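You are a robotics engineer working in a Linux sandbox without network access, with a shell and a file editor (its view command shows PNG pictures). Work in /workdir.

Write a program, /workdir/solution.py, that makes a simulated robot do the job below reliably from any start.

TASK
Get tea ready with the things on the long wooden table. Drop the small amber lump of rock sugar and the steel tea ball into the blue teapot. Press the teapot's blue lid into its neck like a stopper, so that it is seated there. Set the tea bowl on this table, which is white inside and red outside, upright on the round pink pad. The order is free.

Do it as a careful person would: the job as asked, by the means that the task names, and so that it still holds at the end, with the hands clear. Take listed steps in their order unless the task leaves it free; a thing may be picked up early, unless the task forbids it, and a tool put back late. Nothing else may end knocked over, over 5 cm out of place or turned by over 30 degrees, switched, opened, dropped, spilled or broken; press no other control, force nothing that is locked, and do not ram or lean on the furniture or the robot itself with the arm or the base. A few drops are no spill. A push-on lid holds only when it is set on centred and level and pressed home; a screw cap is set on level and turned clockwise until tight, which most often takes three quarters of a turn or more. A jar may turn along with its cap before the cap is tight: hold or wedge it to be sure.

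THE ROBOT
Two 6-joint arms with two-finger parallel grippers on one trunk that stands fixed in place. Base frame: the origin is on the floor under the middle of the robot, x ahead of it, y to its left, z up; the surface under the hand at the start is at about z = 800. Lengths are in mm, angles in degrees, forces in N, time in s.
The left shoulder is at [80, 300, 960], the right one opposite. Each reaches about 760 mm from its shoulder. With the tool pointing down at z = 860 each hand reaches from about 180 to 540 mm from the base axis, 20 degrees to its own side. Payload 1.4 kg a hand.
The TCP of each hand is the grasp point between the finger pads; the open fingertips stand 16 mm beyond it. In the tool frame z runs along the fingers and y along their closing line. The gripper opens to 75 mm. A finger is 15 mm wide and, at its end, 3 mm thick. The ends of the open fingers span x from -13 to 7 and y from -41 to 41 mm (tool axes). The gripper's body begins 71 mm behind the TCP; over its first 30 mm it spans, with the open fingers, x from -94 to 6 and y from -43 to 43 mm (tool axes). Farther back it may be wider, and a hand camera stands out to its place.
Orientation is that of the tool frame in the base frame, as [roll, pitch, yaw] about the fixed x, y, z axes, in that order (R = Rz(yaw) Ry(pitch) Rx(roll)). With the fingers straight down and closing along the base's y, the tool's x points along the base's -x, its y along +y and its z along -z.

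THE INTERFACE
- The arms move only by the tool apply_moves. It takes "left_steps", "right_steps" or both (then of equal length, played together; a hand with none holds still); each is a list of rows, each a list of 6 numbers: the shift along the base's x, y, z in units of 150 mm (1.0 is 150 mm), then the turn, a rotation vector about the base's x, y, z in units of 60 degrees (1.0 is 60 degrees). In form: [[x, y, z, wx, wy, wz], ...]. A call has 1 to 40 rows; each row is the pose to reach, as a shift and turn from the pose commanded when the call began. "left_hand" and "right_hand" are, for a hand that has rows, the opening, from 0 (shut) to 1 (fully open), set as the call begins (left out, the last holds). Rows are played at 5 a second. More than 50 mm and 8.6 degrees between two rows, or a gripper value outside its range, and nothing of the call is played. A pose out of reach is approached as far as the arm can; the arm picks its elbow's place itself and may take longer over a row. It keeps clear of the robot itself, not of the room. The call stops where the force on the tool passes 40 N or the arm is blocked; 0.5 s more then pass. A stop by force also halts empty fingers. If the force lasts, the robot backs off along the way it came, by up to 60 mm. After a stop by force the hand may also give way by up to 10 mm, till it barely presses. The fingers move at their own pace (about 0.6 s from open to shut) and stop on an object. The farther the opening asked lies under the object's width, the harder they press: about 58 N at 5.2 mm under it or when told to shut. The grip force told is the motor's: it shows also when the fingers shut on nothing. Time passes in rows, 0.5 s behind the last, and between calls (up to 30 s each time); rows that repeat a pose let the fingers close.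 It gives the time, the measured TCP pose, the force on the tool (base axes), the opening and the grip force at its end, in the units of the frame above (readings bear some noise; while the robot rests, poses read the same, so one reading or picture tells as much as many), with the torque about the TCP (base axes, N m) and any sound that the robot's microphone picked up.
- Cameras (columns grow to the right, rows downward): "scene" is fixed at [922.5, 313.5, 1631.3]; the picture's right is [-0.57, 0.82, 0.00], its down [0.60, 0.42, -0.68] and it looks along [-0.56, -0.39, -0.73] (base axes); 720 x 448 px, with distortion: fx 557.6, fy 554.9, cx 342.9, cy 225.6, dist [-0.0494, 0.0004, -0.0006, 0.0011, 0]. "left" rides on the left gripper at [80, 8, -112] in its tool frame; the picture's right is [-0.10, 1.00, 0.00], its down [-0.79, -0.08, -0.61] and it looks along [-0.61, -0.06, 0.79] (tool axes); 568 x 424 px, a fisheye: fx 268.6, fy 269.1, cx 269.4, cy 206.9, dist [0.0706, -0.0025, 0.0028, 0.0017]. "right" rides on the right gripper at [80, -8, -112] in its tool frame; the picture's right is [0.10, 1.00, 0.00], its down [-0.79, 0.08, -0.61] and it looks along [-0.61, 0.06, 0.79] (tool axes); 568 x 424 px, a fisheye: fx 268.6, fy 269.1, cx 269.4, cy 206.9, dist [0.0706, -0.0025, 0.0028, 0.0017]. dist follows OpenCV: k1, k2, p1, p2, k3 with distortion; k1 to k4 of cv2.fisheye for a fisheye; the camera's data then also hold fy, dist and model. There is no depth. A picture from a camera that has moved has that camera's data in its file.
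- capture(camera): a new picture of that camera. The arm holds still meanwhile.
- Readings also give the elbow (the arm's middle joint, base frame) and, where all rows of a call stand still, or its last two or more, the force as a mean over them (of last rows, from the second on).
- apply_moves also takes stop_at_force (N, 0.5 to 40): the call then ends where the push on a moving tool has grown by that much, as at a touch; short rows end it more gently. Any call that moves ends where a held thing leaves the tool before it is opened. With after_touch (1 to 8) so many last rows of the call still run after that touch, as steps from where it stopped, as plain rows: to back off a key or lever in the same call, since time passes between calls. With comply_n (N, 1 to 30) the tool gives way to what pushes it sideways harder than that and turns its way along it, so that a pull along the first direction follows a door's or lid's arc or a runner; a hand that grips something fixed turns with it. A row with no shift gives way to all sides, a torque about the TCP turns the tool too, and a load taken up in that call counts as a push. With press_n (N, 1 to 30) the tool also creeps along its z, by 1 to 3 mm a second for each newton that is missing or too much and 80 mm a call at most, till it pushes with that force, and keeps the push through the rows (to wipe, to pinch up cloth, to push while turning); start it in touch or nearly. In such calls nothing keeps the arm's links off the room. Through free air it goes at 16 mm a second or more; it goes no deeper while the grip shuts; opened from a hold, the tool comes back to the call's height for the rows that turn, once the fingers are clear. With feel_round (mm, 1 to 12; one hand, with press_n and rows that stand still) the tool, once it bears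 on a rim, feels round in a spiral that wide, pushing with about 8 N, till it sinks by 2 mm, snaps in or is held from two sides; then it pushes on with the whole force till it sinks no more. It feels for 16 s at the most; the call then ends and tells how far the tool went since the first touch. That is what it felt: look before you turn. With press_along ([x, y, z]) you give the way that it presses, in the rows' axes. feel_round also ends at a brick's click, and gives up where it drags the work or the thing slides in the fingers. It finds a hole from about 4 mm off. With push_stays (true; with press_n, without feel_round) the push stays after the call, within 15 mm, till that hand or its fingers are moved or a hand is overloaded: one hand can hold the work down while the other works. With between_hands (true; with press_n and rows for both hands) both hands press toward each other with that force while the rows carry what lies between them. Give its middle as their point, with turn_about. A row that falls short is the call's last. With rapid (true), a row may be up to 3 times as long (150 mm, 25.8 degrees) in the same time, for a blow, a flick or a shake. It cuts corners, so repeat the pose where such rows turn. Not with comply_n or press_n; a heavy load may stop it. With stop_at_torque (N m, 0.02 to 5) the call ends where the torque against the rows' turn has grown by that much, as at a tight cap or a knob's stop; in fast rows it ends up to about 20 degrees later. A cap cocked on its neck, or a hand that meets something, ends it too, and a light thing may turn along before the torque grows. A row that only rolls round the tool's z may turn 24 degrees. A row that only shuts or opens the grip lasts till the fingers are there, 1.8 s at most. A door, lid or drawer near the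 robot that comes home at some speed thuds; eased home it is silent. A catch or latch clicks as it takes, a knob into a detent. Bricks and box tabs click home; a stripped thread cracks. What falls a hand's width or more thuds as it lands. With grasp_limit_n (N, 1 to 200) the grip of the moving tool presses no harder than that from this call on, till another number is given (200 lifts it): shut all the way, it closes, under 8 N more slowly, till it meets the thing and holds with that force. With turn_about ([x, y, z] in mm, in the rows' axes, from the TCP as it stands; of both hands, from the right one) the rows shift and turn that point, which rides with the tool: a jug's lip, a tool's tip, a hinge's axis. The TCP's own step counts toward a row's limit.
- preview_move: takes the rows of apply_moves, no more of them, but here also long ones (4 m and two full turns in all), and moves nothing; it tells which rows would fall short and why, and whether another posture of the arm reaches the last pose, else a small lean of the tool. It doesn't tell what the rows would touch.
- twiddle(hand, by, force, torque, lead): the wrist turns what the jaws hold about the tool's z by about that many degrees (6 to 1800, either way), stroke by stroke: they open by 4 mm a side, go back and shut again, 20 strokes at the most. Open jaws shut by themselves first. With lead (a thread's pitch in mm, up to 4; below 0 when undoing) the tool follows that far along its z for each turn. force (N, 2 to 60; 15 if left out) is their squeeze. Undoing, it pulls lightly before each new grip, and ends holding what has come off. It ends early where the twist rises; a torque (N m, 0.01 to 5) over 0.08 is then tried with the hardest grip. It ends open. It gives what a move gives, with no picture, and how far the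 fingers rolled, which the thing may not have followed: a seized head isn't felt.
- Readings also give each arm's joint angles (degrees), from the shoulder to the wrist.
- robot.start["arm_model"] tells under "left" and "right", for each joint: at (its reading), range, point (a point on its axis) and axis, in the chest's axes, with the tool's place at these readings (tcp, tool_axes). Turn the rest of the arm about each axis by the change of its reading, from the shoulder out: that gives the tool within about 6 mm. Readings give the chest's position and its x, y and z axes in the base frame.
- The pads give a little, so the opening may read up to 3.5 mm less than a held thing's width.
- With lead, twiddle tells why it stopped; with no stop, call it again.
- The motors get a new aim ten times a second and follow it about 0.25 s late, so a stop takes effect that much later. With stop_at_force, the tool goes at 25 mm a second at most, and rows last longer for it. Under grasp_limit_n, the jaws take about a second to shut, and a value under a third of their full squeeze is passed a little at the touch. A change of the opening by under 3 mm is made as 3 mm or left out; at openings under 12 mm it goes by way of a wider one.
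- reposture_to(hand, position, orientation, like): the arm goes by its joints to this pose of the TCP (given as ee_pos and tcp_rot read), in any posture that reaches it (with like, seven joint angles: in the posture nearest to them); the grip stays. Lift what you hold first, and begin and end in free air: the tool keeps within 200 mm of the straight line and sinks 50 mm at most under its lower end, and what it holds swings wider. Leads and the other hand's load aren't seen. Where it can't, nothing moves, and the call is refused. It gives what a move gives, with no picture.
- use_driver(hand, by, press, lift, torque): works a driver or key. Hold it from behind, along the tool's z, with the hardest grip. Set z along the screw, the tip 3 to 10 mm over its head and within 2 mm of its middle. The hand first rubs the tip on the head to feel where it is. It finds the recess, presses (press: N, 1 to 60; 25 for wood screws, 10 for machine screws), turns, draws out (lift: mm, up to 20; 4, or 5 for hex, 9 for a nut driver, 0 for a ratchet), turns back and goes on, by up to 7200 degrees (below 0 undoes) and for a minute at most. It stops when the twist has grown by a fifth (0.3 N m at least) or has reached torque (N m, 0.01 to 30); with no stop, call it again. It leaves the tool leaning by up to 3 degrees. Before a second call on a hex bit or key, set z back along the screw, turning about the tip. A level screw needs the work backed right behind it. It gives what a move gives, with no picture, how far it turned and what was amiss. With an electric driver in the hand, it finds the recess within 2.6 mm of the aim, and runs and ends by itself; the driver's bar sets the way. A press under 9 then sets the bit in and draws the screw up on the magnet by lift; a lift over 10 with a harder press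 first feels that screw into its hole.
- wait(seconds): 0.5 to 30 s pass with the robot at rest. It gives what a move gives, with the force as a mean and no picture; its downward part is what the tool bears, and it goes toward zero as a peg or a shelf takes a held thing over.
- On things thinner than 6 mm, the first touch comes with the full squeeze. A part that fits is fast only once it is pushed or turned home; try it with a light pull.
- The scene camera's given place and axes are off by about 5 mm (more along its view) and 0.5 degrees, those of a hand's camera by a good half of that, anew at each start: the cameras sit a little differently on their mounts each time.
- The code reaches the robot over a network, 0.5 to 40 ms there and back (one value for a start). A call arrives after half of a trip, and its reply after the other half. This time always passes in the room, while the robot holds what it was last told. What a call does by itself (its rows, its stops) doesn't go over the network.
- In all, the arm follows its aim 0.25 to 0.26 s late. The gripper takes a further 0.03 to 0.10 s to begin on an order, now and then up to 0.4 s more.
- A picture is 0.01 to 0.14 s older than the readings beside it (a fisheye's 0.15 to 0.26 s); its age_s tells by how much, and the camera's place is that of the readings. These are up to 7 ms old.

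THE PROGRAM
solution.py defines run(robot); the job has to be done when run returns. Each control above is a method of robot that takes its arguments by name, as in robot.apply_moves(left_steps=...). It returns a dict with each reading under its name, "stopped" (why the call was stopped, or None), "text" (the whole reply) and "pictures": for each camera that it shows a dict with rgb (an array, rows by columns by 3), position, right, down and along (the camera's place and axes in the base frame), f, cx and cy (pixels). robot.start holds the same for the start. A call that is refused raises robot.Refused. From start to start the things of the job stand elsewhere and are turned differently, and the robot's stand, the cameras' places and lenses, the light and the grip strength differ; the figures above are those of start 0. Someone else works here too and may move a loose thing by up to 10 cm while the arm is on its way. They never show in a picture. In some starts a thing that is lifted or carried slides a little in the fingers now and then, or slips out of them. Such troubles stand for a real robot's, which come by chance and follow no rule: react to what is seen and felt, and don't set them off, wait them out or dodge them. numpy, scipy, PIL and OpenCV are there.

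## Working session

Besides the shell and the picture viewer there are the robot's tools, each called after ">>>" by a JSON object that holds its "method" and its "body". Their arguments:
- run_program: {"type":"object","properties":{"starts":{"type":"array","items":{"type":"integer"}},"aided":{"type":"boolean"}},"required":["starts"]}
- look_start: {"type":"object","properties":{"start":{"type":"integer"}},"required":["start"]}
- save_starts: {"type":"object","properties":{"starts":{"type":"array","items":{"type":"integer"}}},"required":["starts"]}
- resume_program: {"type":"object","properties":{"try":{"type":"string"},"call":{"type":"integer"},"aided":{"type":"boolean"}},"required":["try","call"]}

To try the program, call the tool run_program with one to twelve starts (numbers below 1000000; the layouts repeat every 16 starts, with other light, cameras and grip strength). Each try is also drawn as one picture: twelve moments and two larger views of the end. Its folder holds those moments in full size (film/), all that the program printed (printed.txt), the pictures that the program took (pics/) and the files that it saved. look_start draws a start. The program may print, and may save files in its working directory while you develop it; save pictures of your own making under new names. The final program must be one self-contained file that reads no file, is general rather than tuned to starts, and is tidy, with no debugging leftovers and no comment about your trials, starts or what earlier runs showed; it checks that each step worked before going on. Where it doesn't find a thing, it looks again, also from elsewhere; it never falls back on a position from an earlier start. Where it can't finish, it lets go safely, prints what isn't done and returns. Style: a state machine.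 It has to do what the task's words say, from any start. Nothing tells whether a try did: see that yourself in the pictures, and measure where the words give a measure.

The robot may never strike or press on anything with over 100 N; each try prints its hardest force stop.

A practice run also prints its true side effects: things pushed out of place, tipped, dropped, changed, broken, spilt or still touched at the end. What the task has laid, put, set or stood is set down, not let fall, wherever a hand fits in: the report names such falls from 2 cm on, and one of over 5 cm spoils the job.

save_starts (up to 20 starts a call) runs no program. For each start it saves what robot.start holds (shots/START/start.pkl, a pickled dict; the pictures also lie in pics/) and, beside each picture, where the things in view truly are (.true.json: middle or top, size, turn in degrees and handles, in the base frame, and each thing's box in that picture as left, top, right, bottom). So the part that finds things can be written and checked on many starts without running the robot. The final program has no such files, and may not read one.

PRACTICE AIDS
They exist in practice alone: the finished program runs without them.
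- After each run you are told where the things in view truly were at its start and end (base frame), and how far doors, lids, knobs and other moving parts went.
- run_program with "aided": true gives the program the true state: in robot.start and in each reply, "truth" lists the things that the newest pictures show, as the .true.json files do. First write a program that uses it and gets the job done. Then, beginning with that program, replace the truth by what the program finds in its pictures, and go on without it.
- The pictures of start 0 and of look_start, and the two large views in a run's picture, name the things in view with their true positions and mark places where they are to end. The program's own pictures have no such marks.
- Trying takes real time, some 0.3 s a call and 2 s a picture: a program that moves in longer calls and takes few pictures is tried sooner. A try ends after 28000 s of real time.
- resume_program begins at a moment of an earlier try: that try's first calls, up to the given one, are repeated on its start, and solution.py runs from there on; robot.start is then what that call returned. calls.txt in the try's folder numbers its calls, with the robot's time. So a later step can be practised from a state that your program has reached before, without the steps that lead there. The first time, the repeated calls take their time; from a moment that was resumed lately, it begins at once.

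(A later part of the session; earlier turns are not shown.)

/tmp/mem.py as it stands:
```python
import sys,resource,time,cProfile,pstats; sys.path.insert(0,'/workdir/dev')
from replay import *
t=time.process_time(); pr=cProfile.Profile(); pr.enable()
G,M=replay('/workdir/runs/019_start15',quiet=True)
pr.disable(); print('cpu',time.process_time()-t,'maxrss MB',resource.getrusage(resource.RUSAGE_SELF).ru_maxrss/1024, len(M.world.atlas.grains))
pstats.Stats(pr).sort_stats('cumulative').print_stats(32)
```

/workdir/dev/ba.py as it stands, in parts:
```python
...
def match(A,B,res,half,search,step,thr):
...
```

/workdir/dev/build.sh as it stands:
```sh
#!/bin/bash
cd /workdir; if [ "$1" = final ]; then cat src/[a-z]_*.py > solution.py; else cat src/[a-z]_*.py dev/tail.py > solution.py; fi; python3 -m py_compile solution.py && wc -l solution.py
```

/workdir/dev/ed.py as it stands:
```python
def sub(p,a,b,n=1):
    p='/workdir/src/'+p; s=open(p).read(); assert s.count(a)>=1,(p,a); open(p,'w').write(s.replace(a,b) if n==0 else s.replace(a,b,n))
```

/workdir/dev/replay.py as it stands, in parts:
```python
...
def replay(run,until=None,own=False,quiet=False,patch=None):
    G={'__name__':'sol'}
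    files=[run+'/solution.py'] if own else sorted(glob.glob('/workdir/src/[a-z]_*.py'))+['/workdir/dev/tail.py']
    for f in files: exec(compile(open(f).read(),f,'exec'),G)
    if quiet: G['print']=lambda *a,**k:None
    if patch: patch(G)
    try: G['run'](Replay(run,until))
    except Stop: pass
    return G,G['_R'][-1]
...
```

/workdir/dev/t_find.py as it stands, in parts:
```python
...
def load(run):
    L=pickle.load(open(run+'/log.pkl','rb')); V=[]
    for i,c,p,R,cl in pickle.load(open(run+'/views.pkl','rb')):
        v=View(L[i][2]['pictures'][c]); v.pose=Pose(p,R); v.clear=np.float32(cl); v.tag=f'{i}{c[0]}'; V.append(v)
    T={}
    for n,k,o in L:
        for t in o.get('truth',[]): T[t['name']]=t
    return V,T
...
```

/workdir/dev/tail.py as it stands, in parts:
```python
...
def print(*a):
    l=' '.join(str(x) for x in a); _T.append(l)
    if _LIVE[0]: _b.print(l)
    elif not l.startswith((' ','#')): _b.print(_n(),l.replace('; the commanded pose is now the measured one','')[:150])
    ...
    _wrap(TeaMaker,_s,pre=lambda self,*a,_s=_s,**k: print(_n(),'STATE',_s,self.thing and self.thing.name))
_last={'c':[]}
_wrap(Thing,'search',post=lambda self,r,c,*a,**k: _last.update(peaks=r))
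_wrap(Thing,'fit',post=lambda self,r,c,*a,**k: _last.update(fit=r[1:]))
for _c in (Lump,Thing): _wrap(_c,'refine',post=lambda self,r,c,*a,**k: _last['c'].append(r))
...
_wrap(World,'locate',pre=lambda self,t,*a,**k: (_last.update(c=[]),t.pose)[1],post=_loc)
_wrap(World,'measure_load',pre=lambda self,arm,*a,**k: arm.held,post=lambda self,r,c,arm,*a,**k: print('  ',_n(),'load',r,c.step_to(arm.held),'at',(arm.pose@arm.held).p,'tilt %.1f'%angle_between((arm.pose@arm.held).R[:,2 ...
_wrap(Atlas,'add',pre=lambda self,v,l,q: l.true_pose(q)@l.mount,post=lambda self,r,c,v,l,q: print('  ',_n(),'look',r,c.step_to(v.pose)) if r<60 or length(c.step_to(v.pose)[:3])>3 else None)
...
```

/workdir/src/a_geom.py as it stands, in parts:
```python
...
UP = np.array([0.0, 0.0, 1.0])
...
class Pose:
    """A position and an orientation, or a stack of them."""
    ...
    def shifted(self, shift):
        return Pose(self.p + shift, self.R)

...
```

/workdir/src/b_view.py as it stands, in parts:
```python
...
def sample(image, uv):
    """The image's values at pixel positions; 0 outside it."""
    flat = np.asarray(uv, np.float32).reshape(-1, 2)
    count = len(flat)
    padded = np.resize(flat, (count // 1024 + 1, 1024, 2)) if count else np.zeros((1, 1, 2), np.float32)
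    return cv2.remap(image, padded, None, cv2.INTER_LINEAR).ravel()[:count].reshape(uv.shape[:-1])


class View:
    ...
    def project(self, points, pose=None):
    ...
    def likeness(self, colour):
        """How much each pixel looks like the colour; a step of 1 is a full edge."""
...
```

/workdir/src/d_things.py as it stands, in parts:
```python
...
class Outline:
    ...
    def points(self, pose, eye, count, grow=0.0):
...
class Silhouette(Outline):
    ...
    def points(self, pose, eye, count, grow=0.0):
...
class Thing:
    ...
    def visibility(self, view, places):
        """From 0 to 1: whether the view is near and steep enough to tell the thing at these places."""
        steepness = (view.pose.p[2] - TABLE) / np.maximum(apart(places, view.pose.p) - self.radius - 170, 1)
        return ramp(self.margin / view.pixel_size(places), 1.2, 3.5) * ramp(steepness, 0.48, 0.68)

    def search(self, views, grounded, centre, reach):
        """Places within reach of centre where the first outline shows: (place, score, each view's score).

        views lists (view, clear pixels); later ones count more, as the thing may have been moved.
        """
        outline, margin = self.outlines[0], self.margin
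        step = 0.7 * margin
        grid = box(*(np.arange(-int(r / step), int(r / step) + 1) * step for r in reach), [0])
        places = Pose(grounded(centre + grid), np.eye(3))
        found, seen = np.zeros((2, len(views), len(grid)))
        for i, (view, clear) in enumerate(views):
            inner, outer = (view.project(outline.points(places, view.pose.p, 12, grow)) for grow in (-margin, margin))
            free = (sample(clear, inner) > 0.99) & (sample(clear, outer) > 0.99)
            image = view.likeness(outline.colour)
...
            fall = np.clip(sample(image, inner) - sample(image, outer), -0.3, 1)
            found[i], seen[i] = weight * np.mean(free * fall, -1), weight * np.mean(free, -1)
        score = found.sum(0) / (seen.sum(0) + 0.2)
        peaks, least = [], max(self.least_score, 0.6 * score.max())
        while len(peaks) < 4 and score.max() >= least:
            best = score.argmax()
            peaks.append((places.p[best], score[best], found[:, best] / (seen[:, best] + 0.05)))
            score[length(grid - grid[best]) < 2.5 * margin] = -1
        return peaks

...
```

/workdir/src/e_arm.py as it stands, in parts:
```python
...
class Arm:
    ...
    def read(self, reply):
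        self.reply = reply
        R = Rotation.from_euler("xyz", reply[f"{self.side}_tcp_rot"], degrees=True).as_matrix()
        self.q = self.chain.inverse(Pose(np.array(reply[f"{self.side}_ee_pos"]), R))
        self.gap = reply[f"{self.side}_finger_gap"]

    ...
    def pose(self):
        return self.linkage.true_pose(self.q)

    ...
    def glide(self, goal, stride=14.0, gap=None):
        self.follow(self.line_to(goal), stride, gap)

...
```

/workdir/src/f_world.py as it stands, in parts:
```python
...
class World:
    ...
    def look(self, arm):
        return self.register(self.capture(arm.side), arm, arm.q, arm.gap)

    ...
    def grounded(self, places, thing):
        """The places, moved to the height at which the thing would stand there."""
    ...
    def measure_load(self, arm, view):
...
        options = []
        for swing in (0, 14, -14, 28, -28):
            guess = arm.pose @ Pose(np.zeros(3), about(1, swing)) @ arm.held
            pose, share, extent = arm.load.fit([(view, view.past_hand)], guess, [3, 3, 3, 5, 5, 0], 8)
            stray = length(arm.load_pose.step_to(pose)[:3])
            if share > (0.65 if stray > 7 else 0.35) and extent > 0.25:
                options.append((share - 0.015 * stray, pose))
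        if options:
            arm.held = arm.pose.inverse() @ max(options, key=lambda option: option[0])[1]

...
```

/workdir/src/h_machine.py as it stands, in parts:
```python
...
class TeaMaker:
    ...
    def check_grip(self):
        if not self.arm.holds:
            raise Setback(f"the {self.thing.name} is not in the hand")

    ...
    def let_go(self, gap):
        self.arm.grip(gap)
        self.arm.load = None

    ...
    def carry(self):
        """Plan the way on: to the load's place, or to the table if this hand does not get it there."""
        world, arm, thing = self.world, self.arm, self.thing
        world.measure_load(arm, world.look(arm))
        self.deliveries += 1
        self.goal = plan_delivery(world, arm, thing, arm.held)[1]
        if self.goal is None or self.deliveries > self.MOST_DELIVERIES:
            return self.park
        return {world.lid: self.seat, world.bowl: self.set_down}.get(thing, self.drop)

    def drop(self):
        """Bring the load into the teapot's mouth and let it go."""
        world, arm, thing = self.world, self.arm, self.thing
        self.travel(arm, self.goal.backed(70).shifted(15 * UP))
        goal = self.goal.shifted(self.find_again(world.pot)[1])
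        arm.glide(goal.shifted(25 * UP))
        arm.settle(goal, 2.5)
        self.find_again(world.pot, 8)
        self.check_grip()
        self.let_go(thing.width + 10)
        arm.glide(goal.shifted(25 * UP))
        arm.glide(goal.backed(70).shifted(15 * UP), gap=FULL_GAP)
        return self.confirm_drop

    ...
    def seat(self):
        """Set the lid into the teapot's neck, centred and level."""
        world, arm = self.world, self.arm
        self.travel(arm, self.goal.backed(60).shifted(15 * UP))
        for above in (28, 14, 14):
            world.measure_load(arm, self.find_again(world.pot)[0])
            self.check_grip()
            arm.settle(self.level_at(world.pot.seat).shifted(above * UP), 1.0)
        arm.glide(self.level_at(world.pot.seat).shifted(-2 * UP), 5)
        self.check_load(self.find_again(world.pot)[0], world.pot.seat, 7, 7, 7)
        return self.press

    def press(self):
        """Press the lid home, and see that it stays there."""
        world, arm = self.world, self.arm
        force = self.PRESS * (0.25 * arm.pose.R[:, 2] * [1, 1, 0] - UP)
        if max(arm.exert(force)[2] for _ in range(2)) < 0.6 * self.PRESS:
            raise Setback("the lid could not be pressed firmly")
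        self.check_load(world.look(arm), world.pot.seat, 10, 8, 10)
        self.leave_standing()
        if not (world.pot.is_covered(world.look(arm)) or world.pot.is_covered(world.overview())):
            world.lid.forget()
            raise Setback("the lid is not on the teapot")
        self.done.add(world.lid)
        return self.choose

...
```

```bash
cd /workdir && python3 - <<'E'
exec(open('/workdir/dev/ed.py').read())
sub('d_things.py','''            inner, outer = (view.project(outline.points(places, view.pose.p, 12, grow)) for grow in (-margin, margin))
            free = (sample(clear, inner) > 0.99) & (sample(clear, outer) > 0.99)
            image = view.likeness(outline.colour)
            weight = 1.4 ** (i + 1 - len(views)) * self.visibility(view, places.p)
            fall = np.clip(sample(image, inner) - sample(image, outer), -0.3, 1)
            found[i], seen[i] = weight * np.mean(free * fall, -1), weight * np.mean(free, -1)
''','''            image = view.likeness(outline.colour)
            weight = 1.4 ** (i + 1 - len(views)) * self.visibility(view, places)
            for part in np.array_split(np.flatnonzero(weight), len(grid) // 2000 + 1):
                inner, outer = (view.project(outline.points(Pose(places[part], np.eye(3)), view.pose.p, 12, grow))
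                                for grow in (-margin, margin))
                free = (sample(clear, inner) > 0.99) & (sample(clear, outer) > 0.99)
                fall = np.clip(sample(image, inner) - sample(image, outer), -0.3, 1)
                found[i, part], seen[i, part] = weight[part] * np.mean([free * fall, free], -1)
''')
sub('d_things.py','''        places = Pose(grounded(centre + grid), np.eye(3))
''','''        places = grounded(centre + grid)
''')
sub('d_things.py','places.p[best]','places[best]')
E
python3 /tmp/mem.py | cut -c1-150 | head -3; dev/build.sh
```

```text
DIVERGED at 43 capture apply_moves
cpu 20.882057893 maxrss MB 283.61328125 16
         5203539 function calls (5190899 primitive calls) in 18.561 seconds
1575 solution.py
```

>>> {"method": "run_program", "body": {"starts": [4,9,11,13,17,19], "aided": true}}

```text
start 4: the program ran to its end; ended at 249 s after 159 calls; force stops 0; side effects: none; picture: runs/020_start4/film.png
truly, at the start (base frame, mm): rock sugar lump middle [656.0, 36.0, 808.0], turned 118.0 degrees; teapot middle [520.0, -254.0, 858.0], turned 90.0 degrees; filled tea ball middle [424.0, -67.0, 832.0], turned 21.0 degrees; teapot lid middle [416.0, -463.0, 827.0], turned -119.0 degrees; tea bowl middle [390.0, -258.0, 827.0], turned 90.0 degrees; quilted pot pad middle [790.0, -265.0, 807.0]
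truly, at the end (base frame, mm): rock sugar lump middle [518.0, -354.0, 814.0], turned 112.0 degrees; teapot middle [532.0, -323.0, 858.0], turned 94.0 degrees; teapot lid middle [531.0, -326.0, 931.0], turned -93.0 degrees; tea bowl middle [753.0, -264.0, 842.0], turned 63.0 degrees; quilted pot pad middle [790.0, -265.0, 807.0]
#28 Setback: the teapot has moved
#60 Setback: there is no free place for the sugar
#159 END calls 160 cpu 35 MB 354

start 9: the program ran to its end; ended at 194 s after 121 calls; force stops 0; side effects: none; picture: runs/020_start9/film.png
truly, at the start (base frame, mm): rock sugar lump middle [476.0, 378.0, 808.0], turned 57.0 degrees; teapot middle [420.0, 69.0, 858.0], turned 90.0 degrees; filled tea ball middle [276.0, 220.0, 832.0], turned -25.0 degrees; teapot lid middle [490.0, -155.0, 827.0], turned 136.0 degrees; tea bowl middle [280.0, 99.0, 827.0], turned 89.0 degrees; quilted pot pad middle [690.0, 135.0, 807.0]
truly, at the end (base frame, mm): teapot middle [420.0, 69.0, 858.0], turned 90.0 degrees; teapot lid middle [421.0, 66.0, 931.0], turned 167.0 degrees; tea bowl middle [677.0, 141.0, 842.0], turned 155.0 degrees; quilted pot pad middle [690.0, 135.0, 807.0]
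#121 END calls 122 cpu 29 MB 346

start 11: the program ran to its end; ended at 198 s after 115 calls; force stops 0; side effects: none; picture: runs/020_start11/film.png
truly, at the start (base frame, mm): rock sugar lump middle [411.0, 401.0, 808.0], turned 82.0 degrees; teapot middle [420.0, 95.0, 858.0], turned 90.0 degrees; filled tea ball middle [407.0, 293.0, 832.0], turned -11.0 degrees; teapot lid middle [455.0, -95.0, 827.0], turned 0.0 degrees; tea bowl middle [267.0, 78.0, 827.0], turned 80.0 degrees; quilted pot pad middle [690.0, -15.0, 807.0]
truly, at the end (base frame, mm): teapot middle [420.0, 94.0, 858.0], turned 90.0 degrees; teapot lid middle [423.0, 90.0, 931.0], turned -1.0 degrees; tea bowl middle [685.0, -22.0, 842.0], turned 21.0 degrees; quilted pot pad middle [690.0, -15.0, 807.0]
#115 END calls 116 cpu 31 MB 364

start 13: the program ran to its end; ended at 201 s after 121 calls; force stops 0; side effects: none; picture: runs/020_start13/film.png
truly, at the start (base frame, mm): rock sugar lump middle [508.0, 69.0, 808.0], turned -145.0 degrees; teapot middle [482.0, -121.0, 858.0], turned 87.0 degrees; filled tea ball middle [350.0, -33.0, 832.0], turned 117.0 degrees; teapot lid middle [517.0, -410.0, 827.0], turned 29.0 degrees; tea bowl middle [318.0, -164.0, 827.0], turned -78.0 degrees; quilted pot pad middle [740.0, -115.0, 807.0]
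truly, at the end (base frame, mm): teapot middle [483.0, -122.0, 858.0], turned 87.0 degrees; teapot lid middle [485.0, -124.0, 931.0], turned 64.0 degrees; tea bowl middle [720.0, -114.0, 842.0], turned -89.0 degrees; quilted pot pad middle [740.0, -115.0, 807.0]
#121 END calls 122 cpu 29 MB 363

start 17: the program ran to its end; ended at 213 s after 135 calls; force stops 0; side effects: none; picture: runs/020_start17/film.png
truly, at the start (base frame, mm): rock sugar lump middle [526.0, 119.0, 808.0], turned -22.0 degrees; teapot middle [470.0, -130.0, 858.0], turned 90.0 degrees; filled tea ball middle [427.0, 188.0, 832.0], turned 170.0 degrees; teapot lid middle [489.0, -327.0, 827.0], turned 50.0 degrees; tea bowl middle [337.0, -71.0, 827.0], turned -90.0 degrees; quilted pot pad middle [740.0, -115.0, 807.0]
truly, at the end (base frame, mm): teapot middle [470.0, -130.0, 858.0], turned 90.0 degrees; teapot lid middle [469.0, -134.0, 931.0], turned 65.0 degrees; tea bowl middle [724.0, -111.0, 842.0], turned -104.0 degrees; quilted pot pad middle [740.0, -115.0, 807.0]
#135 END calls 136 cpu 30 MB 374

start 19: the program ran to its end; ended at 196 s after 117 calls; force stops 0; side effects: none; picture: runs/020_start19/film.png
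truly, at the start (base frame, mm): rock sugar lump middle [587.0, 213.0, 808.0], turned 61.0 degrees; teapot middle [446.0, 46.0, 858.0], turned 89.0 degrees; filled tea ball middle [477.0, 294.0, 832.0], turned -102.0 degrees; teapot lid middle [451.0, -220.0, 827.0], turned -122.0 degrees; tea bowl middle [290.0, 90.0, 827.0], turned 90.0 degrees; quilted pot pad middle [690.0, -15.0, 807.0]
truly, at the end (base frame, mm): teapot middle [434.0, 53.0, 858.0], turned 89.0 degrees; filled tea ball middle [472.0, 45.0, 833.0], turned -169.0 degrees; teapot lid middle [436.0, 51.0, 931.0], turned -92.0 degrees; tea bowl middle [687.0, -21.0, 842.0], turned 35.0 degrees; quilted pot pad middle [690.0, -15.0, 807.0]
#117 END calls 118 cpu 28 MB 345
```

```bash
cd /workdir && grep -E "teapot|STATE|exert|load|!!|settled|grip" runs/020_start19/trace.txt | cut -c1-170 | sed -n 1,70p; echo; sed -n '/^#4[0-9] STATE fetch sugar/,/^#8[0-9] STATE fetch/p' runs/020_start4/trace.txt | cut -c1-170 | head -40
```

```text
#0 STATE survey None
   #13 locate teapot 5 True [443.   42.1 799.9]  (0.48 0.61 10.0)
#13 STATE choose None
#14 STATE fetch tea ball
   #22 grip left 0 -> 38.6 17.2 [469.4 296.8 819.3] lean 0
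#23 STATE carry tea ball
   #24 load None [ 4.6  2.4 -2.5 -6.3 34.4 -1.6] at [466.2 298.1 827.1] tilt 35.7 fit 0.59 0.57
#24 STATE drop tea ball
   #26 locate teapot 1 True [442.5  44.7 799.5] [-0.5  2.6 -0.4] (K 0.70 2.2) (0.52 0.67 2.2)
   #29 locate teapot 1 True [441.9  45.5 800. ] [-0.6  0.8  0.5] (K 0.45 1.4) (0.67 0.47 1.4) (0.58 0.28 0.5 @508,9)
  #30 !! None ['heard: thud']
   #30 grip left 52 -> 50.0 0.0 [433.1  50.7 920.3] lean 20
#32 STATE confirm_drop tea ball
#35 STATE choose tea ball
   #36 locate teapot 1 True [430.8  51.4 800.6] [-11.1   5.9   0.7] (K 0.74 2.2) (0.58 0.77 2.2)
#36 STATE fetch sugar
   #45 grip left 0 -> 17.2 6.1 [581.3 214.2 821.5] lean 8
#46 STATE carry sugar
   #47 load None [ 2.8  0.9 -4.   3.2  9.6  0.9] at [584.8 218.6 838.5] tilt 10.3 fit 0.79 0.48
#47 STATE drop sugar
   #49 locate teapot 1 True [430.   53.2 799.9] [-0.8  1.8 -0.7] (K 0.66 2.2) (0.44 0.66 2.2)
   #52 locate teapot 1 True [429.4  53.6 800.4] [-0.5  0.4  0.4] (K 0.59 2.0) (0.54 0.56 2.0)
   #53 grip left 29 -> 29.1 0.0 [428.4  51.9 917.5] lean 20
#55 STATE confirm_drop sugar
#58 STATE choose sugar
#59 STATE fetch lid
   #67 grip right 0 -> 20.2 49.5 [ 445.3 -216.2  846.3] lean 28
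#68 STATE carry lid
   #69 load None [ 0.2  0.1 -1.5  0.2 -1.4 -0. ] at [ 445.9 -216.1  833.9] tilt 1.4 fit 0.27 0.80
#69 STATE seat lid
   #71 locate teapot 1 True [429.5  52.9 800. ] [ 0.1 -0.8 -0.4] (K 0.54 1.4) (0.59 0.39 0.5 @469,89) (0.47 0.53 1.4)
   #71 load None [ 1.2  0.5 -1.9 -0.1  0.9  0.1] at [408.8  35.1 968.9] tilt 1.6 fit 0.28 0.78
   #77 locate teapot 1 True [429.1  52.7 800.3] [-0.4 -0.2  0.4] (K 0.47 1.2) (0.55 0.26 0.5 @465,88)
   #77 load None [-2.1 -0.2  3.4 -0.4 -2.3  0.2] at [432.6  56.  931.7] tilt 2.7 fit 0.29 0.80
   #79 locate teapot 1 True [429.1  52.7 800.1] [-0.1 -0.  -0.3] (K 0.46 0.9) (0.62 0.29 0.5 @466,93) (0.50 0.46 0.9)
   #79 load None [ 0.1  0.2 -0.1  0.1  0.1 -0.1] at [429.7  51.7 917.7] tilt 0.1 fit 0.19 0.80
   #82 locate teapot 1 True [429.2  52.5 799.9] [ 0.1 -0.1 -0.1] (K 0.49 0.9) (0.50 0.51 0.9)
   #82 load None [-3.5 -0.   2.5  0.1  0.9 -0.2] at [434.4  56.  904.6] tilt 0.6 fit 0.17 0.78
#82 STATE press lid
  #83 !! stopped in row 8 (right hand): the arm was blocked; the commanded pose is now the measured one []
   #84 exert [  3.1   2.6 -38. ] felt [-2.5 -2.1 30.4] moved [-0.9  0.1 -0.6  0.1 -0.2 -0. ]
  #85 !! stopped in row 8 (right hand): the arm was blocked; the commanded pose is now the measured one []
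   #86 exert [  3.1   2.6 -38. ] felt [-2.5 -2.1 30.4] moved [ 0.2  0.1  2.  -0.1  0.2  0.1]
   #87 load None [ 0.8 -0.  -0.5 -1.  -3.8  0.5] at [433.1  55.7 906. ] tilt 3.3 fit 0.23 0.78
   #88 grip right 48 -> 48.3 0.0 [430.   52.6 951.9] lean 25
#90 STATE choose lid
#92 STATE fetch tea bowl
   #95 settled [ 3.4  0.   0.3  0.2 -0.1 -0.1]
   #104 grip right 0 -> 6.0 41.7 [314.   47.3 847.5] lean 45
#105 STATE carry tea bowl
   #106 load None [-2.2 -0.9  0.8 -1.2  0.3  1.2] at [283.8  84.6 830.3] tilt 2.2 fit 0.32 0.68
#106 STATE set_down tea bowl
   #108 load None [-1.8 -0.8  2.1 -0.1 -2.2 -0.8] at [670.5 -21.  829.5] tilt 2.5 fit 0.12 0.70
   #112 load None [-0.5  0.7  1.  -0.1 -0.1  0.1] at [681.8 -19.  816. ] tilt 1.0 fit 0.07 0.68
   #113 grip right 32 -> 32.0 0.0 [665.9 -66.4 863.6] lean 44
#115 STATE choose tea bowl

#44 STATE fetch sugar
   #46 look 470 [-0.4  1.4 -3.2  0.   0.5 -0.1]
   #46 locate sugar 1 True [657.4  34.1 799.9] [-1.5 -0.2 -0.2] (K 0.52 1.0) (0.71 0.50 1.0)
   #48 locate sugar 1 True [658.1  33.9 798.5] [ 0.7 -0.2 -1.3] (K 0.58 1.0) (0.83 0.58 1.0)
   #52 locate sugar 1 True [657.1  34.3 799.1] [-0.9  0.5  0.5] (K 0.72 1.0) (0.83 0.72 1.0) (0.78 0.73 1.0) (0.72 0.83 1.0)
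   #58 grip left 0 -> 16.8 10.5 [653.3  39.9 815.2] lean 48
#59 STATE carry sugar
   #60 load None [ 0.3 -2.  -2.6 -0.5 14.1  0.4] at [651.7  35.1 822.4] tilt 15.0 fit 0.88 0.43
#60 STATE park sugar
Setback: there is no free place for the sugar
#60 STATE recover sugar
#61 STATE carry sugar
   #62 load None [ -1.2   0.4   2.6   0.5 -15.2  -0.6] at [652.   33.8 845.1] tilt 0.7 fit 0.69 0.48
#62 STATE park sugar
   #67 look 73 [-1.9  2.5 -1.4  0.4  0.1  0.2]
   #67 load None [ 2.7 -0.8 -5.1 -0.7 13.9  0.5] at [374.4  22.4 800. ] tilt 13.9 fit 0.79 0.47
   #68 grip left 47 -> 46.8 0.1 [373.5  25.5 816.1] lean 47
   #70 locate sugar 1 True [378.4  19.8 799.5] [ 4.  -2.6 -0.5] (K 0.60 1.0) (0.79 0.60 1.0)
#70 STATE choose sugar
#72 STATE fetch sugar
   #75 locate sugar 1 True [378.9  18.8 799.9] [ 0.5 -1.   0.4] (K 0.80 1.0) (0.82 0.80 1.0)
   #76 settled [-0.9 -1.2 -2.5  0.1  0.2 -0. ]
   #77 locate sugar 1 True [379.   18.  800.3] [ 0.1 -0.7  0.5] (K 0.73 1.0) (0.82 0.73 1.0)
   #79 locate sugar 1 True [378.9  17.7 800.9] [-0.1 -0.3  0.5] (K 0.90 1.0) (0.72 0.90 1.0)
   #84 grip right 0 -> 17.0 6.8 [377.8  20.2 820.8] lean 0
#85 STATE carry sugar
   #86 load None [ 2.1 -0.  -3.1 -0.  10.3 -0. ] at [381.5  15.9 836.9] tilt 10.2 fit 0.84 0.53
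#86 STATE drop sugar
   #89 locate teapot 1 True [ 531.3 -328.4  799.5] [-0.4  0.1 -0.8] (K 0.65 2.2) (0.44 0.67 2.2)
   #92 locate teapot 1 True [ 530.8 -328.5  800.1] [-0.5 -0.1  0.7] (K 0.62 1.9) (0.72 0.59 1.9)
   #93 grip right 29 -> 29.0 0.0 [ 531.5 -329.6  917.9] lean 20
#95 STATE confirm_drop sugar
   #98 locate sugar 2 False   
#98 STATE choose sugar
#99 STATE fetch lid
   #101 locate lid 1 True [ 414.3 -463.6  801. ] [-1.8 -0.1  0.3] (K 0.68 1.0) (0.83 0.60 1.0)
   #103 locate lid 1 True [ 413.9 -463.6  801.5] [-0.5 -0.   0.5] (K 0.68 1.0) (0.78 0.58 1.0)
   #105 locate lid 1 True [ 414.1 -463.4  800.4] [ 0.2  0.3 -1.1] (K 0.47 0.8) (0.66 0.59 0.8)
   #107 grip right 0 -> 20.9 59.4 [ 410.7 -461.6  845.7] lean 22
#108 STATE carry lid
```

```bash
cd /workdir && cat > dev/t_lid.py <<'E'
import sys,re,glob,pickle,numpy as np
np.set_printoptions(suppress=True,precision=1,linewidth=200)
num=lambda s: np.array([float(x) for x in s.split()])
for run in sum((sorted(glob.glob('/workdir/runs/'+a)) for a in sys.argv[1:]),[]):
    try: L=pickle.load(open(run+'/log.pkl','rb'))
    except Exception: continue
    tr=[{t['name']:np.array(t['centre']) for t in o.get('truth',[])} for n,k,o in L]
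    end=[t for t in tr if 'teapot lid' in t and 'teapot' in t and t['teapot lid'][2]==931]
    if not end: continue
    off=np.mean([t['teapot lid']-t['teapot'] for t in end[-3:]],0)*[1,1,0]
    st='';out=[]
    for l in open(run+'/trace.txt'):
        if 'STATE' in l: st=l
        m=re.match(r'\s+#(\d+) locate teapot \d True \[(.*?)\]',l)
        if m: pot=num(m[2])
        m=re.match(r'\s+#(\d+) load \w+ \[.*?\] at \[(.*?)\]',l)
        if m and ' lid' in st:
            t=tr[int(m[1])]
            if 'teapot lid' in t and 'teapot' in t and ('seat' in st or 'press' in st):
                true=t['teapot lid']-[0,0,27]-(t['teapot']*[1,1,0]+off); e=num(m[2])-pot*[1,1,0]-true
                out.append('%s/%s'%(true[:2].round().astype(int) if true[2]<940 else '',e.round().astype(int)))
    print(run.split('/')[-1],' '.join(out))
E
python3 dev/t_lid.py '017*' '018_start[268]' '019*' '020*'
```

```text
017_start0 
017_start4 
017_start5 
017_start6 
017_start7 
018_start2 /[2 1 0] [-1 -1]/[1 1 0] [-2 -1]/[2 1 0] [0 1]/[2 2 1] [0 0]/[3 3 1]
018_start6 /[ 2 -1  1] [-1  1]/[ 2 -1  2] [-2  2]/[ 1 -1  2] [0 0]/[ 2 -2  2] [0 0]/[ 2 -2  3]
018_start8 /[ 2 -2  0] [-1  3]/[ 1 -1  1] [-2  2]/[ 3 -2  0] [ 0 -1]/[ 3 -1  0] [0 0]/[ 4 -3  1]
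019_start10 /[2 0 2] [-4  0]/[ 1 -1  3] [-1  1]/[2 0 2] [0 0]/[2 0 2] [0 0]/[3 0 3]
019_start12 /[1 0 0] [-1  0]/[2 0 2] [-1  2]/[ 1  0 -2] [ 0 -1]/[ 3 -1  1] [0 0]/[ 4 -2  2]
019_start14 /[ 0 -4  3] [-4  2]/[ 0 -4  1] [0 4]/[ 0 -2  1] [1 4]/[ 0 -3  3] [1 0]/[ 0 -3  3]
019_start15 /[ 3 -1  2] [-2  1]/[ 3 -1  1] [-2  2]/[ 3 -1  2] [0 0]/[ 4 -1  1] [0 0]/[ 5 -2  1]
020_start11 /[1 1 4] [-2 -1]/[3 0 3] [-2  0]/[2 1 3] [ 1 -1]/[1 2 4] [0 0]/[2 1 3]
020_start13 /[0 2 2] [ 0 -1]/[1 2 2] [-2 -2]/[3 3 2] [ 0 -2]/[4 3 1] [ 0 -1]/[5 3 2]
020_start17 /[0 0 3] [0 0]/[-1  0  1] [1 0]/[0 0 1] [ 1 -1]/[1 0 1] [0 0]/[ 0 -1  3]
020_start19 /[-1  0  3] [1 0]/[2 3 1] [-1 -3]/[2 2 1] [ 0 -1]/[5 4 0] [0 0]/[4 3 0]
020_start4 /[-1  1  0] [0 0]/[-1  0  0] [2 0]/[-2  0  1] [3 0]/[0 0 1] [0 0]/[2 1 1]
020_start9 /[-1  0  2] [1 0]/[1 0 2] [0 0]/[0 1 2] [ 0 -1]/[1 2 2] [0 0]/[3 2 1]
```

```bash
cd /workdir && python3 - <<'E'
exec(open('/workdir/dev/ed.py').read())
sub('f_world.py','''        """Find how the load lies in the hand, where it may have slid or swung."""
        options = []
''','''        """Find how the lid or the bowl lies in the hand, where it may have slid or swung."""
        if arm.load not in (self.lid, self.bowl):
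            return
        options = []
''')
sub('h_machine.py','''        world.measure_load(arm, world.look(arm))
        self.deliveries += 1
''','''        world.measure_load(arm, world.look(arm))
        self.check_grip()
        self.deliveries += 1
''')
sub('h_machine.py','''        self.let_go(thing.width + 10)
        arm.glide(goal.shifted(25 * UP))''','''        self.let_go(max(arm.gap + 10, 34))
        arm.glide(goal.shifted(25 * UP))''')
sub('h_machine.py','world.pot.seat, 7, 7, 7)','world.pot.seat, 10, 7, 8)')
sub('h_machine.py','world.pot.seat, 10, 8, 10)','world.pot.seat, 12, 8, 10)')
s=open('/workdir/dev/tail.py').read()
s=s.replace("""'fit %.2f %.2f'%_last['fit']))""","""'fits',' '.join('%.2f'%f for f in _last['all'][-5:])) if arm.load in (self.lid,self.bowl) else None)""").replace("_last={'c':[]}","_last={'c':[],'all':[]}").replace("_last.update(fit=r[1:]))","_last['all'].append(r[1]))")
open('/workdir/dev/tail.py','w').write(s)
E
dev/build.sh
```

```text
1578 solution.py
```

>>> {"method": "run_program", "body": {"starts": [3,20,21,22,23,24], "aided": true}}

```text
start 3: the program ran to its end; ended at 199 s after 118 calls; force stops 0; side effects: none; picture: runs/021_start3/film.png
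truly, at the start (base frame, mm): rock sugar lump middle [587.0, 213.0, 808.0], turned 61.0 degrees; teapot middle [446.0, 46.0, 858.0], turned 89.0 degrees; filled tea ball middle [477.0, 294.0, 832.0], turned -102.0 degrees; teapot lid middle [451.0, -220.0, 827.0], turned -122.0 degrees; tea bowl middle [290.0, 90.0, 827.0], turned 90.0 degrees; quilted pot pad middle [690.0, -15.0, 807.0]
truly, at the end (base frame, mm): teapot middle [446.0, 46.0, 858.0], turned 89.0 degrees; filled tea ball middle [484.0, 33.0, 833.0], turned -130.0 degrees; teapot lid middle [447.0, 44.0, 931.0], turned -91.0 degrees; tea bowl middle [683.0, -23.0, 842.0], turned 45.0 degrees; quilted pot pad middle [690.0, -15.0, 807.0]
#118 END calls 119 cpu 28 MB 335

start 20: the program ran to its end; ended at 232 s after 138 calls; force stops 0; side effects: none; picture: runs/021_start20/film.png
truly, at the start (base frame, mm): rock sugar lump middle [656.0, 36.0, 808.0], turned 118.0 degrees; teapot middle [520.0, -254.0, 858.0], turned 90.0 degrees; filled tea ball middle [424.0, -67.0, 832.0], turned 21.0 degrees; teapot lid middle [416.0, -463.0, 827.0], turned -119.0 degrees; tea bowl middle [390.0, -258.0, 827.0], turned 90.0 degrees; quilted pot pad middle [790.0, -265.0, 807.0]
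truly, at the end (base frame, mm): rock sugar lump middle [491.0, -235.0, 819.0], turned -59.0 degrees; teapot middle [520.0, -254.0, 858.0], turned 90.0 degrees; teapot lid middle [521.0, -257.0, 931.0], turned -89.0 degrees; tea bowl middle [751.0, -267.0, 842.0], turned 105.0 degrees; quilted pot pad middle [790.0, -265.0, 807.0]
#138 END calls 139 cpu 34 MB 373

start 21: the program ran to its end; ended at 199 s after 126 calls; force stops 0; side effects: none; picture: runs/021_start21/film.png
truly, at the start (base frame, mm): rock sugar lump middle [477.0, 270.0, 808.0], turned -93.0 degrees; teapot middle [420.0, 29.0, 858.0], turned 90.0 degrees; filled tea ball middle [399.0, 262.0, 832.0], turned 36.0 degrees; teapot lid middle [445.0, -259.0, 827.0], turned 44.0 degrees; tea bowl middle [269.0, -73.0, 827.0], turned 171.0 degrees; quilted pot pad middle [690.0, -65.0, 807.0]
truly, at the end (base frame, mm): teapot middle [420.0, 29.0, 858.0], turned 90.0 degrees; filled tea ball middle [454.0, 12.0, 837.0], turned 20.0 degrees; teapot lid middle [420.0, 28.0, 931.0], turned 80.0 degrees; tea bowl middle [681.0, -67.0, 842.0], turned 99.0 degrees; quilted pot pad middle [690.0, -65.0, 807.0]
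#126 END calls 127 cpu 30 MB 336

start 22: the program ran to its end; ended at 236 s after 140 calls; force stops 0; side effects: none; picture: runs/021_start22/film.png
truly, at the start (base frame, mm): rock sugar lump middle [595.0, 346.0, 808.0], turned -85.0 degrees; teapot middle [435.0, 153.0, 858.0], turned 96.0 degrees; filled tea ball middle [478.0, 320.0, 832.0], turned -176.0 degrees; teapot lid middle [400.0, -214.0, 827.0], turned 36.0 degrees; tea bowl middle [290.0, 125.0, 827.0], turned 90.0 degrees; quilted pot pad middle [690.0, 35.0, 807.0]
truly, at the end (base frame, mm): teapot middle [435.0, 152.0, 858.0], turned 96.0 degrees; teapot lid middle [437.0, 148.0, 931.0], turned 65.0 degrees; tea bowl middle [693.0, 26.0, 842.0], turned 147.0 degrees; quilted pot pad middle [690.0, 35.0, 807.0]
#76 Setback: the left arm has stopped: stopped in row 5 (left hand): the held thing left the tool
#140 END calls 141 cpu 33 MB 390

start 23: the program ran to its end; ended at 218 s after 135 calls; force stops 0; side effects: none; picture: runs/021_start23/film.png
truly, at the start (base frame, mm): rock sugar lump middle [382.0, 350.0, 808.0], turned 149.0 degrees; teapot middle [420.0, 193.0, 858.0], turned 90.0 degrees; filled tea ball middle [367.0, 425.0, 832.0], turned -147.0 degrees; teapot lid middle [437.0, -163.0, 827.0], turned 58.0 degrees; tea bowl middle [276.0, 150.0, 827.0], turned 2.0 degrees; quilted pot pad middle [690.0, 35.0, 807.0]
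truly, at the end (base frame, mm): teapot middle [420.0, 192.0, 858.0], turned 90.0 degrees; teapot lid middle [422.0, 187.0, 931.0], turned 93.0 degrees; tea bowl middle [680.0, 39.0, 842.0], turned 52.0 degrees; quilted pot pad middle [690.0, 35.0, 807.0]
#135 END calls 136 cpu 30 MB 360

start 24: the program ran to its end; ended at 200 s after 121 calls; force stops 0; side effects: none; picture: runs/021_start24/film.png
truly, at the start (base frame, mm): rock sugar lump middle [559.0, 279.0, 808.0], turned -59.0 degrees; teapot middle [470.0, 75.0, 858.0], turned 90.0 degrees; filled tea ball middle [453.0, 267.0, 832.0], turned 100.0 degrees; teapot lid middle [446.0, -112.0, 827.0], turned 163.0 degrees; tea bowl middle [328.0, 91.0, 827.0], turned 100.0 degrees; quilted pot pad middle [740.0, 85.0, 807.0]
truly, at the end (base frame, mm): teapot middle [470.0, 74.0, 858.0], turned 90.0 degrees; teapot lid middle [473.0, 70.0, 931.0], turned 163.0 degrees; tea bowl middle [711.0, 93.0, 842.0], turned 109.0 degrees; quilted pot pad middle [740.0, 85.0, 807.0]
#121 END calls 122 cpu 30 MB 334
```

>>> {"method": "run_program", "body": {"starts": [25,26,27,28,29,30], "aided": true}}

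```text
start 25: the program ran to its end; ended at 213 s after 130 calls; force stops 0; side effects: none; picture: runs/022_start25/film.png
truly, at the start (base frame, mm): rock sugar lump middle [476.0, 378.0, 808.0], turned 57.0 degrees; teapot middle [420.0, 69.0, 858.0], turned 90.0 degrees; filled tea ball middle [276.0, 220.0, 832.0], turned -25.0 degrees; teapot lid middle [490.0, -155.0, 827.0], turned 136.0 degrees; tea bowl middle [280.0, 99.0, 827.0], turned 89.0 degrees; quilted pot pad middle [690.0, 135.0, 807.0]
truly, at the end (base frame, mm): teapot middle [420.0, 69.0, 858.0], turned 90.0 degrees; teapot lid middle [422.0, 67.0, 931.0], turned 161.0 degrees; tea bowl middle [675.0, 140.0, 842.0], turned 153.0 degrees; quilted pot pad middle [690.0, 135.0, 807.0]
#17 Setback: the tea ball has moved
#130 END calls 131 cpu 31 MB 340

start 26: the program ran to its end; ended at 222 s after 141 calls; force stops 0; side effects: none; picture: runs/022_start26/film.png
truly, at the start (base frame, mm): rock sugar lump middle [577.0, 429.0, 808.0], turned -85.0 degrees; teapot middle [436.0, 133.0, 858.0], turned 93.0 degrees; filled tea ball middle [435.0, 441.0, 832.0], turned -58.0 degrees; teapot lid middle [427.0, -192.0, 827.0], turned -131.0 degrees; tea bowl middle [272.0, 82.0, 827.0], turned -1.0 degrees; quilted pot pad middle [690.0, -15.0, 807.0]
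truly, at the end (base frame, mm): teapot middle [436.0, 133.0, 858.0], turned 93.0 degrees; filled tea ball middle [469.0, 109.0, 833.0], turned -152.0 degrees; teapot lid middle [437.0, 130.0, 931.0], turned -100.0 degrees; tea bowl middle [670.0, -28.0, 842.0], turned -57.0 degrees; quilted pot pad middle [690.0, -15.0, 807.0]
#93 Setback: the lid does not sit right
#141 END calls 142 cpu 33 MB 366

start 27: the program ran to its end; ended at 239 s after 146 calls; force stops 0; side effects: none; picture: runs/022_start27/film.png
truly, at the start (base frame, mm): rock sugar lump middle [411.0, 401.0, 808.0], turned 82.0 degrees; teapot middle [420.0, 95.0, 858.0], turned 90.0 degrees; filled tea ball middle [407.0, 293.0, 832.0], turned -11.0 degrees; teapot lid middle [455.0, -95.0, 827.0], turned 0.0 degrees; tea bowl middle [267.0, 78.0, 827.0], turned 80.0 degrees; quilted pot pad middle [690.0, -15.0, 807.0]
truly, at the end (base frame, mm): teapot middle [420.0, 95.0, 858.0], turned 90.0 degrees; teapot lid middle [420.0, 92.0, 931.0], turned 34.0 degrees; tea bowl middle [684.0, -24.0, 842.0], turned 21.0 degrees; quilted pot pad middle [690.0, -15.0, 807.0]
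#146 END calls 147 cpu 35 MB 370

start 28: the program ran to its end; ended at 208 s after 135 calls; force stops 0; side effects: none; picture: runs/022_start28/film.png
truly, at the start (base frame, mm): rock sugar lump middle [529.0, 464.0, 808.0], turned 42.0 degrees; teapot middle [520.0, 187.0, 858.0], turned 90.0 degrees; filled tea ball middle [496.0, 347.0, 832.0], turned -109.0 degrees; teapot lid middle [415.0, 12.0, 827.0], turned 178.0 degrees; tea bowl middle [390.0, 183.0, 827.0], turned 90.0 degrees; quilted pot pad middle [790.0, 235.0, 807.0]
truly, at the end (base frame, mm): teapot middle [520.0, 186.0, 858.0], turned 90.0 degrees; teapot lid middle [522.0, 183.0, 931.0], turned -157.0 degrees; tea bowl middle [740.0, 240.0, 842.0], turned 88.0 degrees; quilted pot pad middle [790.0, 235.0, 807.0]
#17 Setback: the tea ball has moved
#135 END calls 136 cpu 31 MB 340

start 29: the program ran to its end; ended at 208 s after 128 calls; force stops 0; side effects: none; picture: runs/022_start29/film.png
truly, at the start (base frame, mm): rock sugar lump middle [508.0, 69.0, 808.0], turned -145.0 degrees; teapot middle [482.0, -121.0, 858.0], turned 87.0 degrees; filled tea ball middle [350.0, -33.0, 832.0], turned 117.0 degrees; teapot lid middle [517.0, -410.0, 827.0], turned 29.0 degrees; tea bowl middle [318.0, -164.0, 827.0], turned -78.0 degrees; quilted pot pad middle [740.0, -115.0, 807.0]
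truly, at the end (base frame, mm): teapot middle [482.0, -121.0, 858.0], turned 87.0 degrees; teapot lid middle [484.0, -124.0, 931.0], turned 64.0 degrees; tea bowl middle [748.0, -102.0, 842.0], turned -85.0 degrees; quilted pot pad middle [740.0, -115.0, 807.0]
#128 END calls 129 cpu 31 MB 364

start 30: the program ran to its end; ended at 200 s after 120 calls; force stops 0; side effects: none; picture: runs/022_start30/film.png
truly, at the start (base frame, mm): rock sugar lump middle [631.0, 336.0, 808.0], turned -141.0 degrees; teapot middle [481.0, 79.0, 858.0], turned -88.0 degrees; filled tea ball middle [330.0, 190.0, 832.0], turned -114.0 degrees; teapot lid middle [465.0, -172.0, 827.0], turned -143.0 degrees; tea bowl middle [315.0, 53.0, 827.0], turned -3.0 degrees; quilted pot pad middle [740.0, 85.0, 807.0]
truly, at the end (base frame, mm): teapot middle [481.0, 80.0, 858.0], turned -88.0 degrees; teapot lid middle [484.0, 82.0, 931.0], turned -118.0 degrees; tea bowl middle [711.0, 85.0, 842.0], turned 15.0 degrees; quilted pot pad middle [740.0, 85.0, 807.0]
#17 Setback: the tea ball has moved
#120 END calls 121 cpu 31 MB 344
```

```bash
cd /workdir && sed -n '/STATE carry lid/,/STATE choose lid/p' runs/022_start26/trace.txt | cut -c1-190; echo; grep -E "STATE|settled|!!" runs/022_start27/trace.txt | cut -c1-120 | tr '\n' ';'; echo; echo; sed -n '/STATE fetch tea bowl/,$p' runs/022_start29/trace.txt | cut -c1-190; python3 dev/t_lid.py '021*' '022*'
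```

```text
#72 STATE carry lid
   #73 load None [-1.6  0.   2.6  0.  -2.1 -0. ] at [ 426.2 -189.7  832.6] tilt 1.4 fits 0.67 0.74 0.80 0.26 0.19
#73 STATE seat lid
   #75 look 363 [ 0.3  2.2 -5.  -0.9 -0.   0.3]
   #75 locate teapot 1 True [437.9 132.  800.5] [ 1.6  0.7 -0.1] (K 0.67 1.1) (0.68 0.67 1.1) (0.62 0.46 0.4 @488,186)
   #75 load None [ 0.8 -0.  -1.8 -0.   0.6  0.2] at [412.4 104.1 960.1] tilt 2.0 fits 0.67 0.70 0.57 0.22 0.31
   #80 locate teapot 1 True [438.  132.5 799.9] [ 0.1  0.4 -0.6] (K 0.67 1.2) (0.63 0.59 1.2)
   #80 load None [ 1.6  0.5 -3.   0.3  1.2 -0.1] at [434.3 130.9 933.6] tilt 1.3 fits 0.59 0.72 0.70 0.37 0.25
   #86 locate teapot 1 True [437.8 132.6 800.1] [-0.2  0.1  0.3] (K 0.51 0.8)
   #86 load None [-0.   0.3 -0.   0.1 -0.3 -0.1] at [436.  131.7 916.7] tilt 0.1 fits 0.65 0.61 0.54 0.12 0.29
   #93 locate teapot 1 True [438.1 132.4 800.1] [ 0.3 -0.2 -0.1] (K 0.62 1.1) (0.54 0.62 1.1)
   #93 load None [-2.8 -0.8  5.4 -0.4 -2.1  0.4] at [447.9 140.7 917.1] tilt 4.7 fits 0.52 0.54 0.61 0.28 0.21
Setback: the lid does not sit right
#93 STATE recover lid
#94 STATE carry lid
   #95 load None [-0.4  0.1  0.6 -0.1 -0.4  0.2] at [443.8 136.1 932.3] tilt 3.1 fits 0.69 0.59 0.70 0.43 0.17
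#95 STATE seat lid
   #97 locate teapot 1 True [438.2 132.7 800.4] [0.1 0.3 0.3] (K 0.66 1.2) (0.68 0.62 1.2) (0.62 0.42 0.4 @487,188)
   #97 load None [ 1.3 -0.1 -2.1  0.6  1.3 -0.2] at [415.5 100.5 962.2] tilt 2.2 fits 0.67 0.78 0.69 0.40 0.15
   #100 locate teapot 1 True [438.1 132.6 799.8] [-0.1 -0.1 -0.6] (K 0.60 1.2) (0.63 0.61 1.2)
   #100 load None [ 0.1  0.3 -0.5 -0.1  0.1  0.1] at [436.4 129.1 931.7] tilt 0.6 fits 0.66 0.63 0.67 0.45 0.23
   #102 locate teapot 1 True [438.2 132.7 800. ] [0.1 0.1 0.3] (K 0.51 0.8)
   #102 load None [-0.9 -0.2  2.  -0.2 -0.9  0.1] at [439.9 134.2 915.8] tilt 0.7 fits 0.50 0.63 0.61 0.27 0.17
   #108 locate teapot 1 True [437.9 132.7 800. ] [-0.2  0.  -0. ] (K 0.48 0.8) (0.56 0.50 0.8)
   #108 load None [ 0.4  0.1 -1.2  0.2  0.3 -0.2] at [438.4 134.5 906.9] tilt 0.3 fits 0.65 0.65 0.57 0.35 0.23
#108 STATE press lid
  #109 !! stopped in row 8 (right hand): the arm was blocked; the commanded pose is now the measured one []
   #110 exert [  3.6   4.3 -38. ] felt [-2.9 -3.4 30.4] moved [-0.5  0.1  2.1 -0.1 -0.3  0.3]
  #111 !! stopped in row 8 (right hand): the arm was blocked; the commanded pose is now the measured one []
   #112 exert [  3.6   4.3 -38. ] felt [-2.9 -3.4 30.4] moved [-0.1 -2.2 -0.9 -0.6  0.3 -0. ]
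   #113 load None [-2.8  0.3  3.5 -0.4 -3.4  0.2] at [440.2 135.3 906.4] tilt 2.9 fits 0.55 0.57 0.60 0.23 0.12
   #114 grip right 48 -> 48.3 0.0 [435.2 129.  955.2] lean 36
   #116 covered True
#116 STATE choose lid

#0 STATE survey None;#13 STATE choose None;#14 STATE fetch tea ball;#25 STATE carry tea ball;#26 STATE drop tea ball;#34 STATE confirm_drop tea ball;#37 STATE choose tea ball;#38 STATE fetch sugar;#49 STATE carry sugar;#50 STATE drop sugar;#60 STATE confirm_drop sugar;#63 STATE choose sugar;#64 STATE fetch lid;#73 STATE carry lid;#74 STATE park lid;#81 STATE choose lid;#83 STATE fetch lid;#92 STATE carry lid;#93 STATE seat lid;#106 STATE press lid;#114 STATE choose lid;#116 STATE fetch tea bowl;   #119 settled [ 1.9 -0.1  2.2 -0.  -0.2 -0.3];#131 STATE carry tea bowl;#132 STATE set_down tea bowl;#144 STATE choose tea bowl;

#103 STATE fetch tea bowl
   #105 look 16 [-0.  -0.7 -0.6 -0.2  0.1 -0.2]
   #105 locate tea bowl 1 True [ 318.1 -167.7  801.6] [-4.2 -5.9  1.9] (K 0.91 0.7) (0.78 0.93 0.7)
   #107 look 30 [-0.1 -0.2  0.2  0.1 -0.1 -0. ]
   #107 locate tea bowl 1 True [ 317.1 -168.6  802.1] [-0.9 -0.9  0.5] (K 0.81 0.6) (0.72 0.81 0.6)
   #109 look 31 [ 0.  -0.5  0.4  0.  -0.1 -0.1]
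   #109 locate tea bowl 1 True [ 321.5 -158.9  801. ] [ 4.4  9.7 -1.1] (K 0.61 0.5 @318,-166) (0.51 0.78 0.5)
   #115 grip right 0 -> 5.6 29.5 [ 274.4 -138.   848.7] lean 45
#116 STATE carry tea bowl
   #117 look 22 [-0.3 -0.1 -0.8 -0.1  0.1  0. ]
   #117 load None [ 8.1  3.9 -8.8 -2.8 15.6  1. ] at [ 310.1 -170.3  833.3] tilt 15.9 fits 0.39 0.98 0.34 0.41 0.33
#117 STATE set_down tea bowl
   #119 locate pad 1 True [ 735.6 -132.   801.1] [ -5.1 -14.8   1.8] (K 0.42 0.4 @740,-121) (0.63 0.55 0.4)
   #119 load None [ -4.6  -3.5  10.    0.9 -12.5  -3.1] at [ 745.1 -111.2  836.9] tilt 9.9 fits 0.34 0.40 0.87 0.44 0.28
   #123 load None [ 0.1  0.5 -0.7  0.   0.  -0. ] at [ 751.7 -111.9  816.2] tilt 0.5 fits 0.93 0.30 0.39 0.42 0.36
   #124 grip right 32 -> 31.6 0.0 [708.1 -84.2 867.8] lean 49
   #126 locate tea bowl 1 True [ 749.7 -114.2  816.8] [-2.  -2.3  0.6] (K 0.97 1.0) (0.83 0.93 1.0)
#126 STATE choose tea bowl
END calls 129 cpu 31 MB 364
021_start20 /[1 2 1] [-1  0]/[0 0 1] [0 0]/[0 1 1] [1 0]/[1 1 2] [0 0]/[2 1 2]
021_start21 /[0 4 2] [ 0 -4]/[0 3 0] [-1 -2]/[-1  2  2] [ 0 -2]/[2 5 1] [0 0]/[2 4 2]
021_start22 /[0 0 2] [0 0]/[0 1 2] [-1  0]/[0 1 3] [ 1 -1]/[0 0 4] [1 0]/[ 0 -1  3]
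021_start23 /[ 1 -1  4] [0 2]/[ 0 -1  3] [ 0 -1]/[ 2 -1  2] [1 0]/[ 1 -1  2] [1 0]/[ 0 -1  3]
021_start24 /[ 4 -1 -1] [-4  2]/[ 4 -1  1] [-2  1]/[1 1 2] [-1 -1]/[4 0 1] [0 0]/[ 5 -2  1]
021_start3 /[1 2 2] [-1 -1]/[ 1  2 -1] [ 0 -2]/[1 1 1] [0 0]/[2 3 1] [0 0]/[2 4 1]
022_start25 /[1 0 4] [ 0 -1]/[2 2 2] [-1 -2]/[0 0 4] [0 0]/[3 4 2] [0 0]/[6 5 1]
022_start26 /[ 0 -2  3] [-1  1]/[-3 -3  4] [1 1]/[-3 -2  4] [8 6]/[2 2 1] /[1 1 3] [-1 -3]/[-1  0  2] [1 0]/[1 2 1] [0 2]/[0 0 2] [0 0]/[2 3 0]
022_start27 /[0 0 2] [1 0]/[-1  2  3] [ 0 -2]/[0 1 3] [-1  0]/[3 0 2] [0 0]/[ 2 -1  2]
022_start28 /[2 2 3] [0 0]/[2 2 3] [-2 -1]/[2 1 2] [-1 -1]/[5 0 2] [0 0]/[4 0 3]
022_start29 /[-1  1  3] [-2 -2]/[3 1 2] [-2 -1]/[2 2 1] [-2  0]/[6 3 0] [0 0]/[5 2 1]
022_start30 /[ 3 -4  2] [-7  3]/[ 2 -4  3] [-1  4]/[ 2 -3  3] [-1  4]/[ 3 -2  2] [-1  0]/[ 3 -1  3]
```

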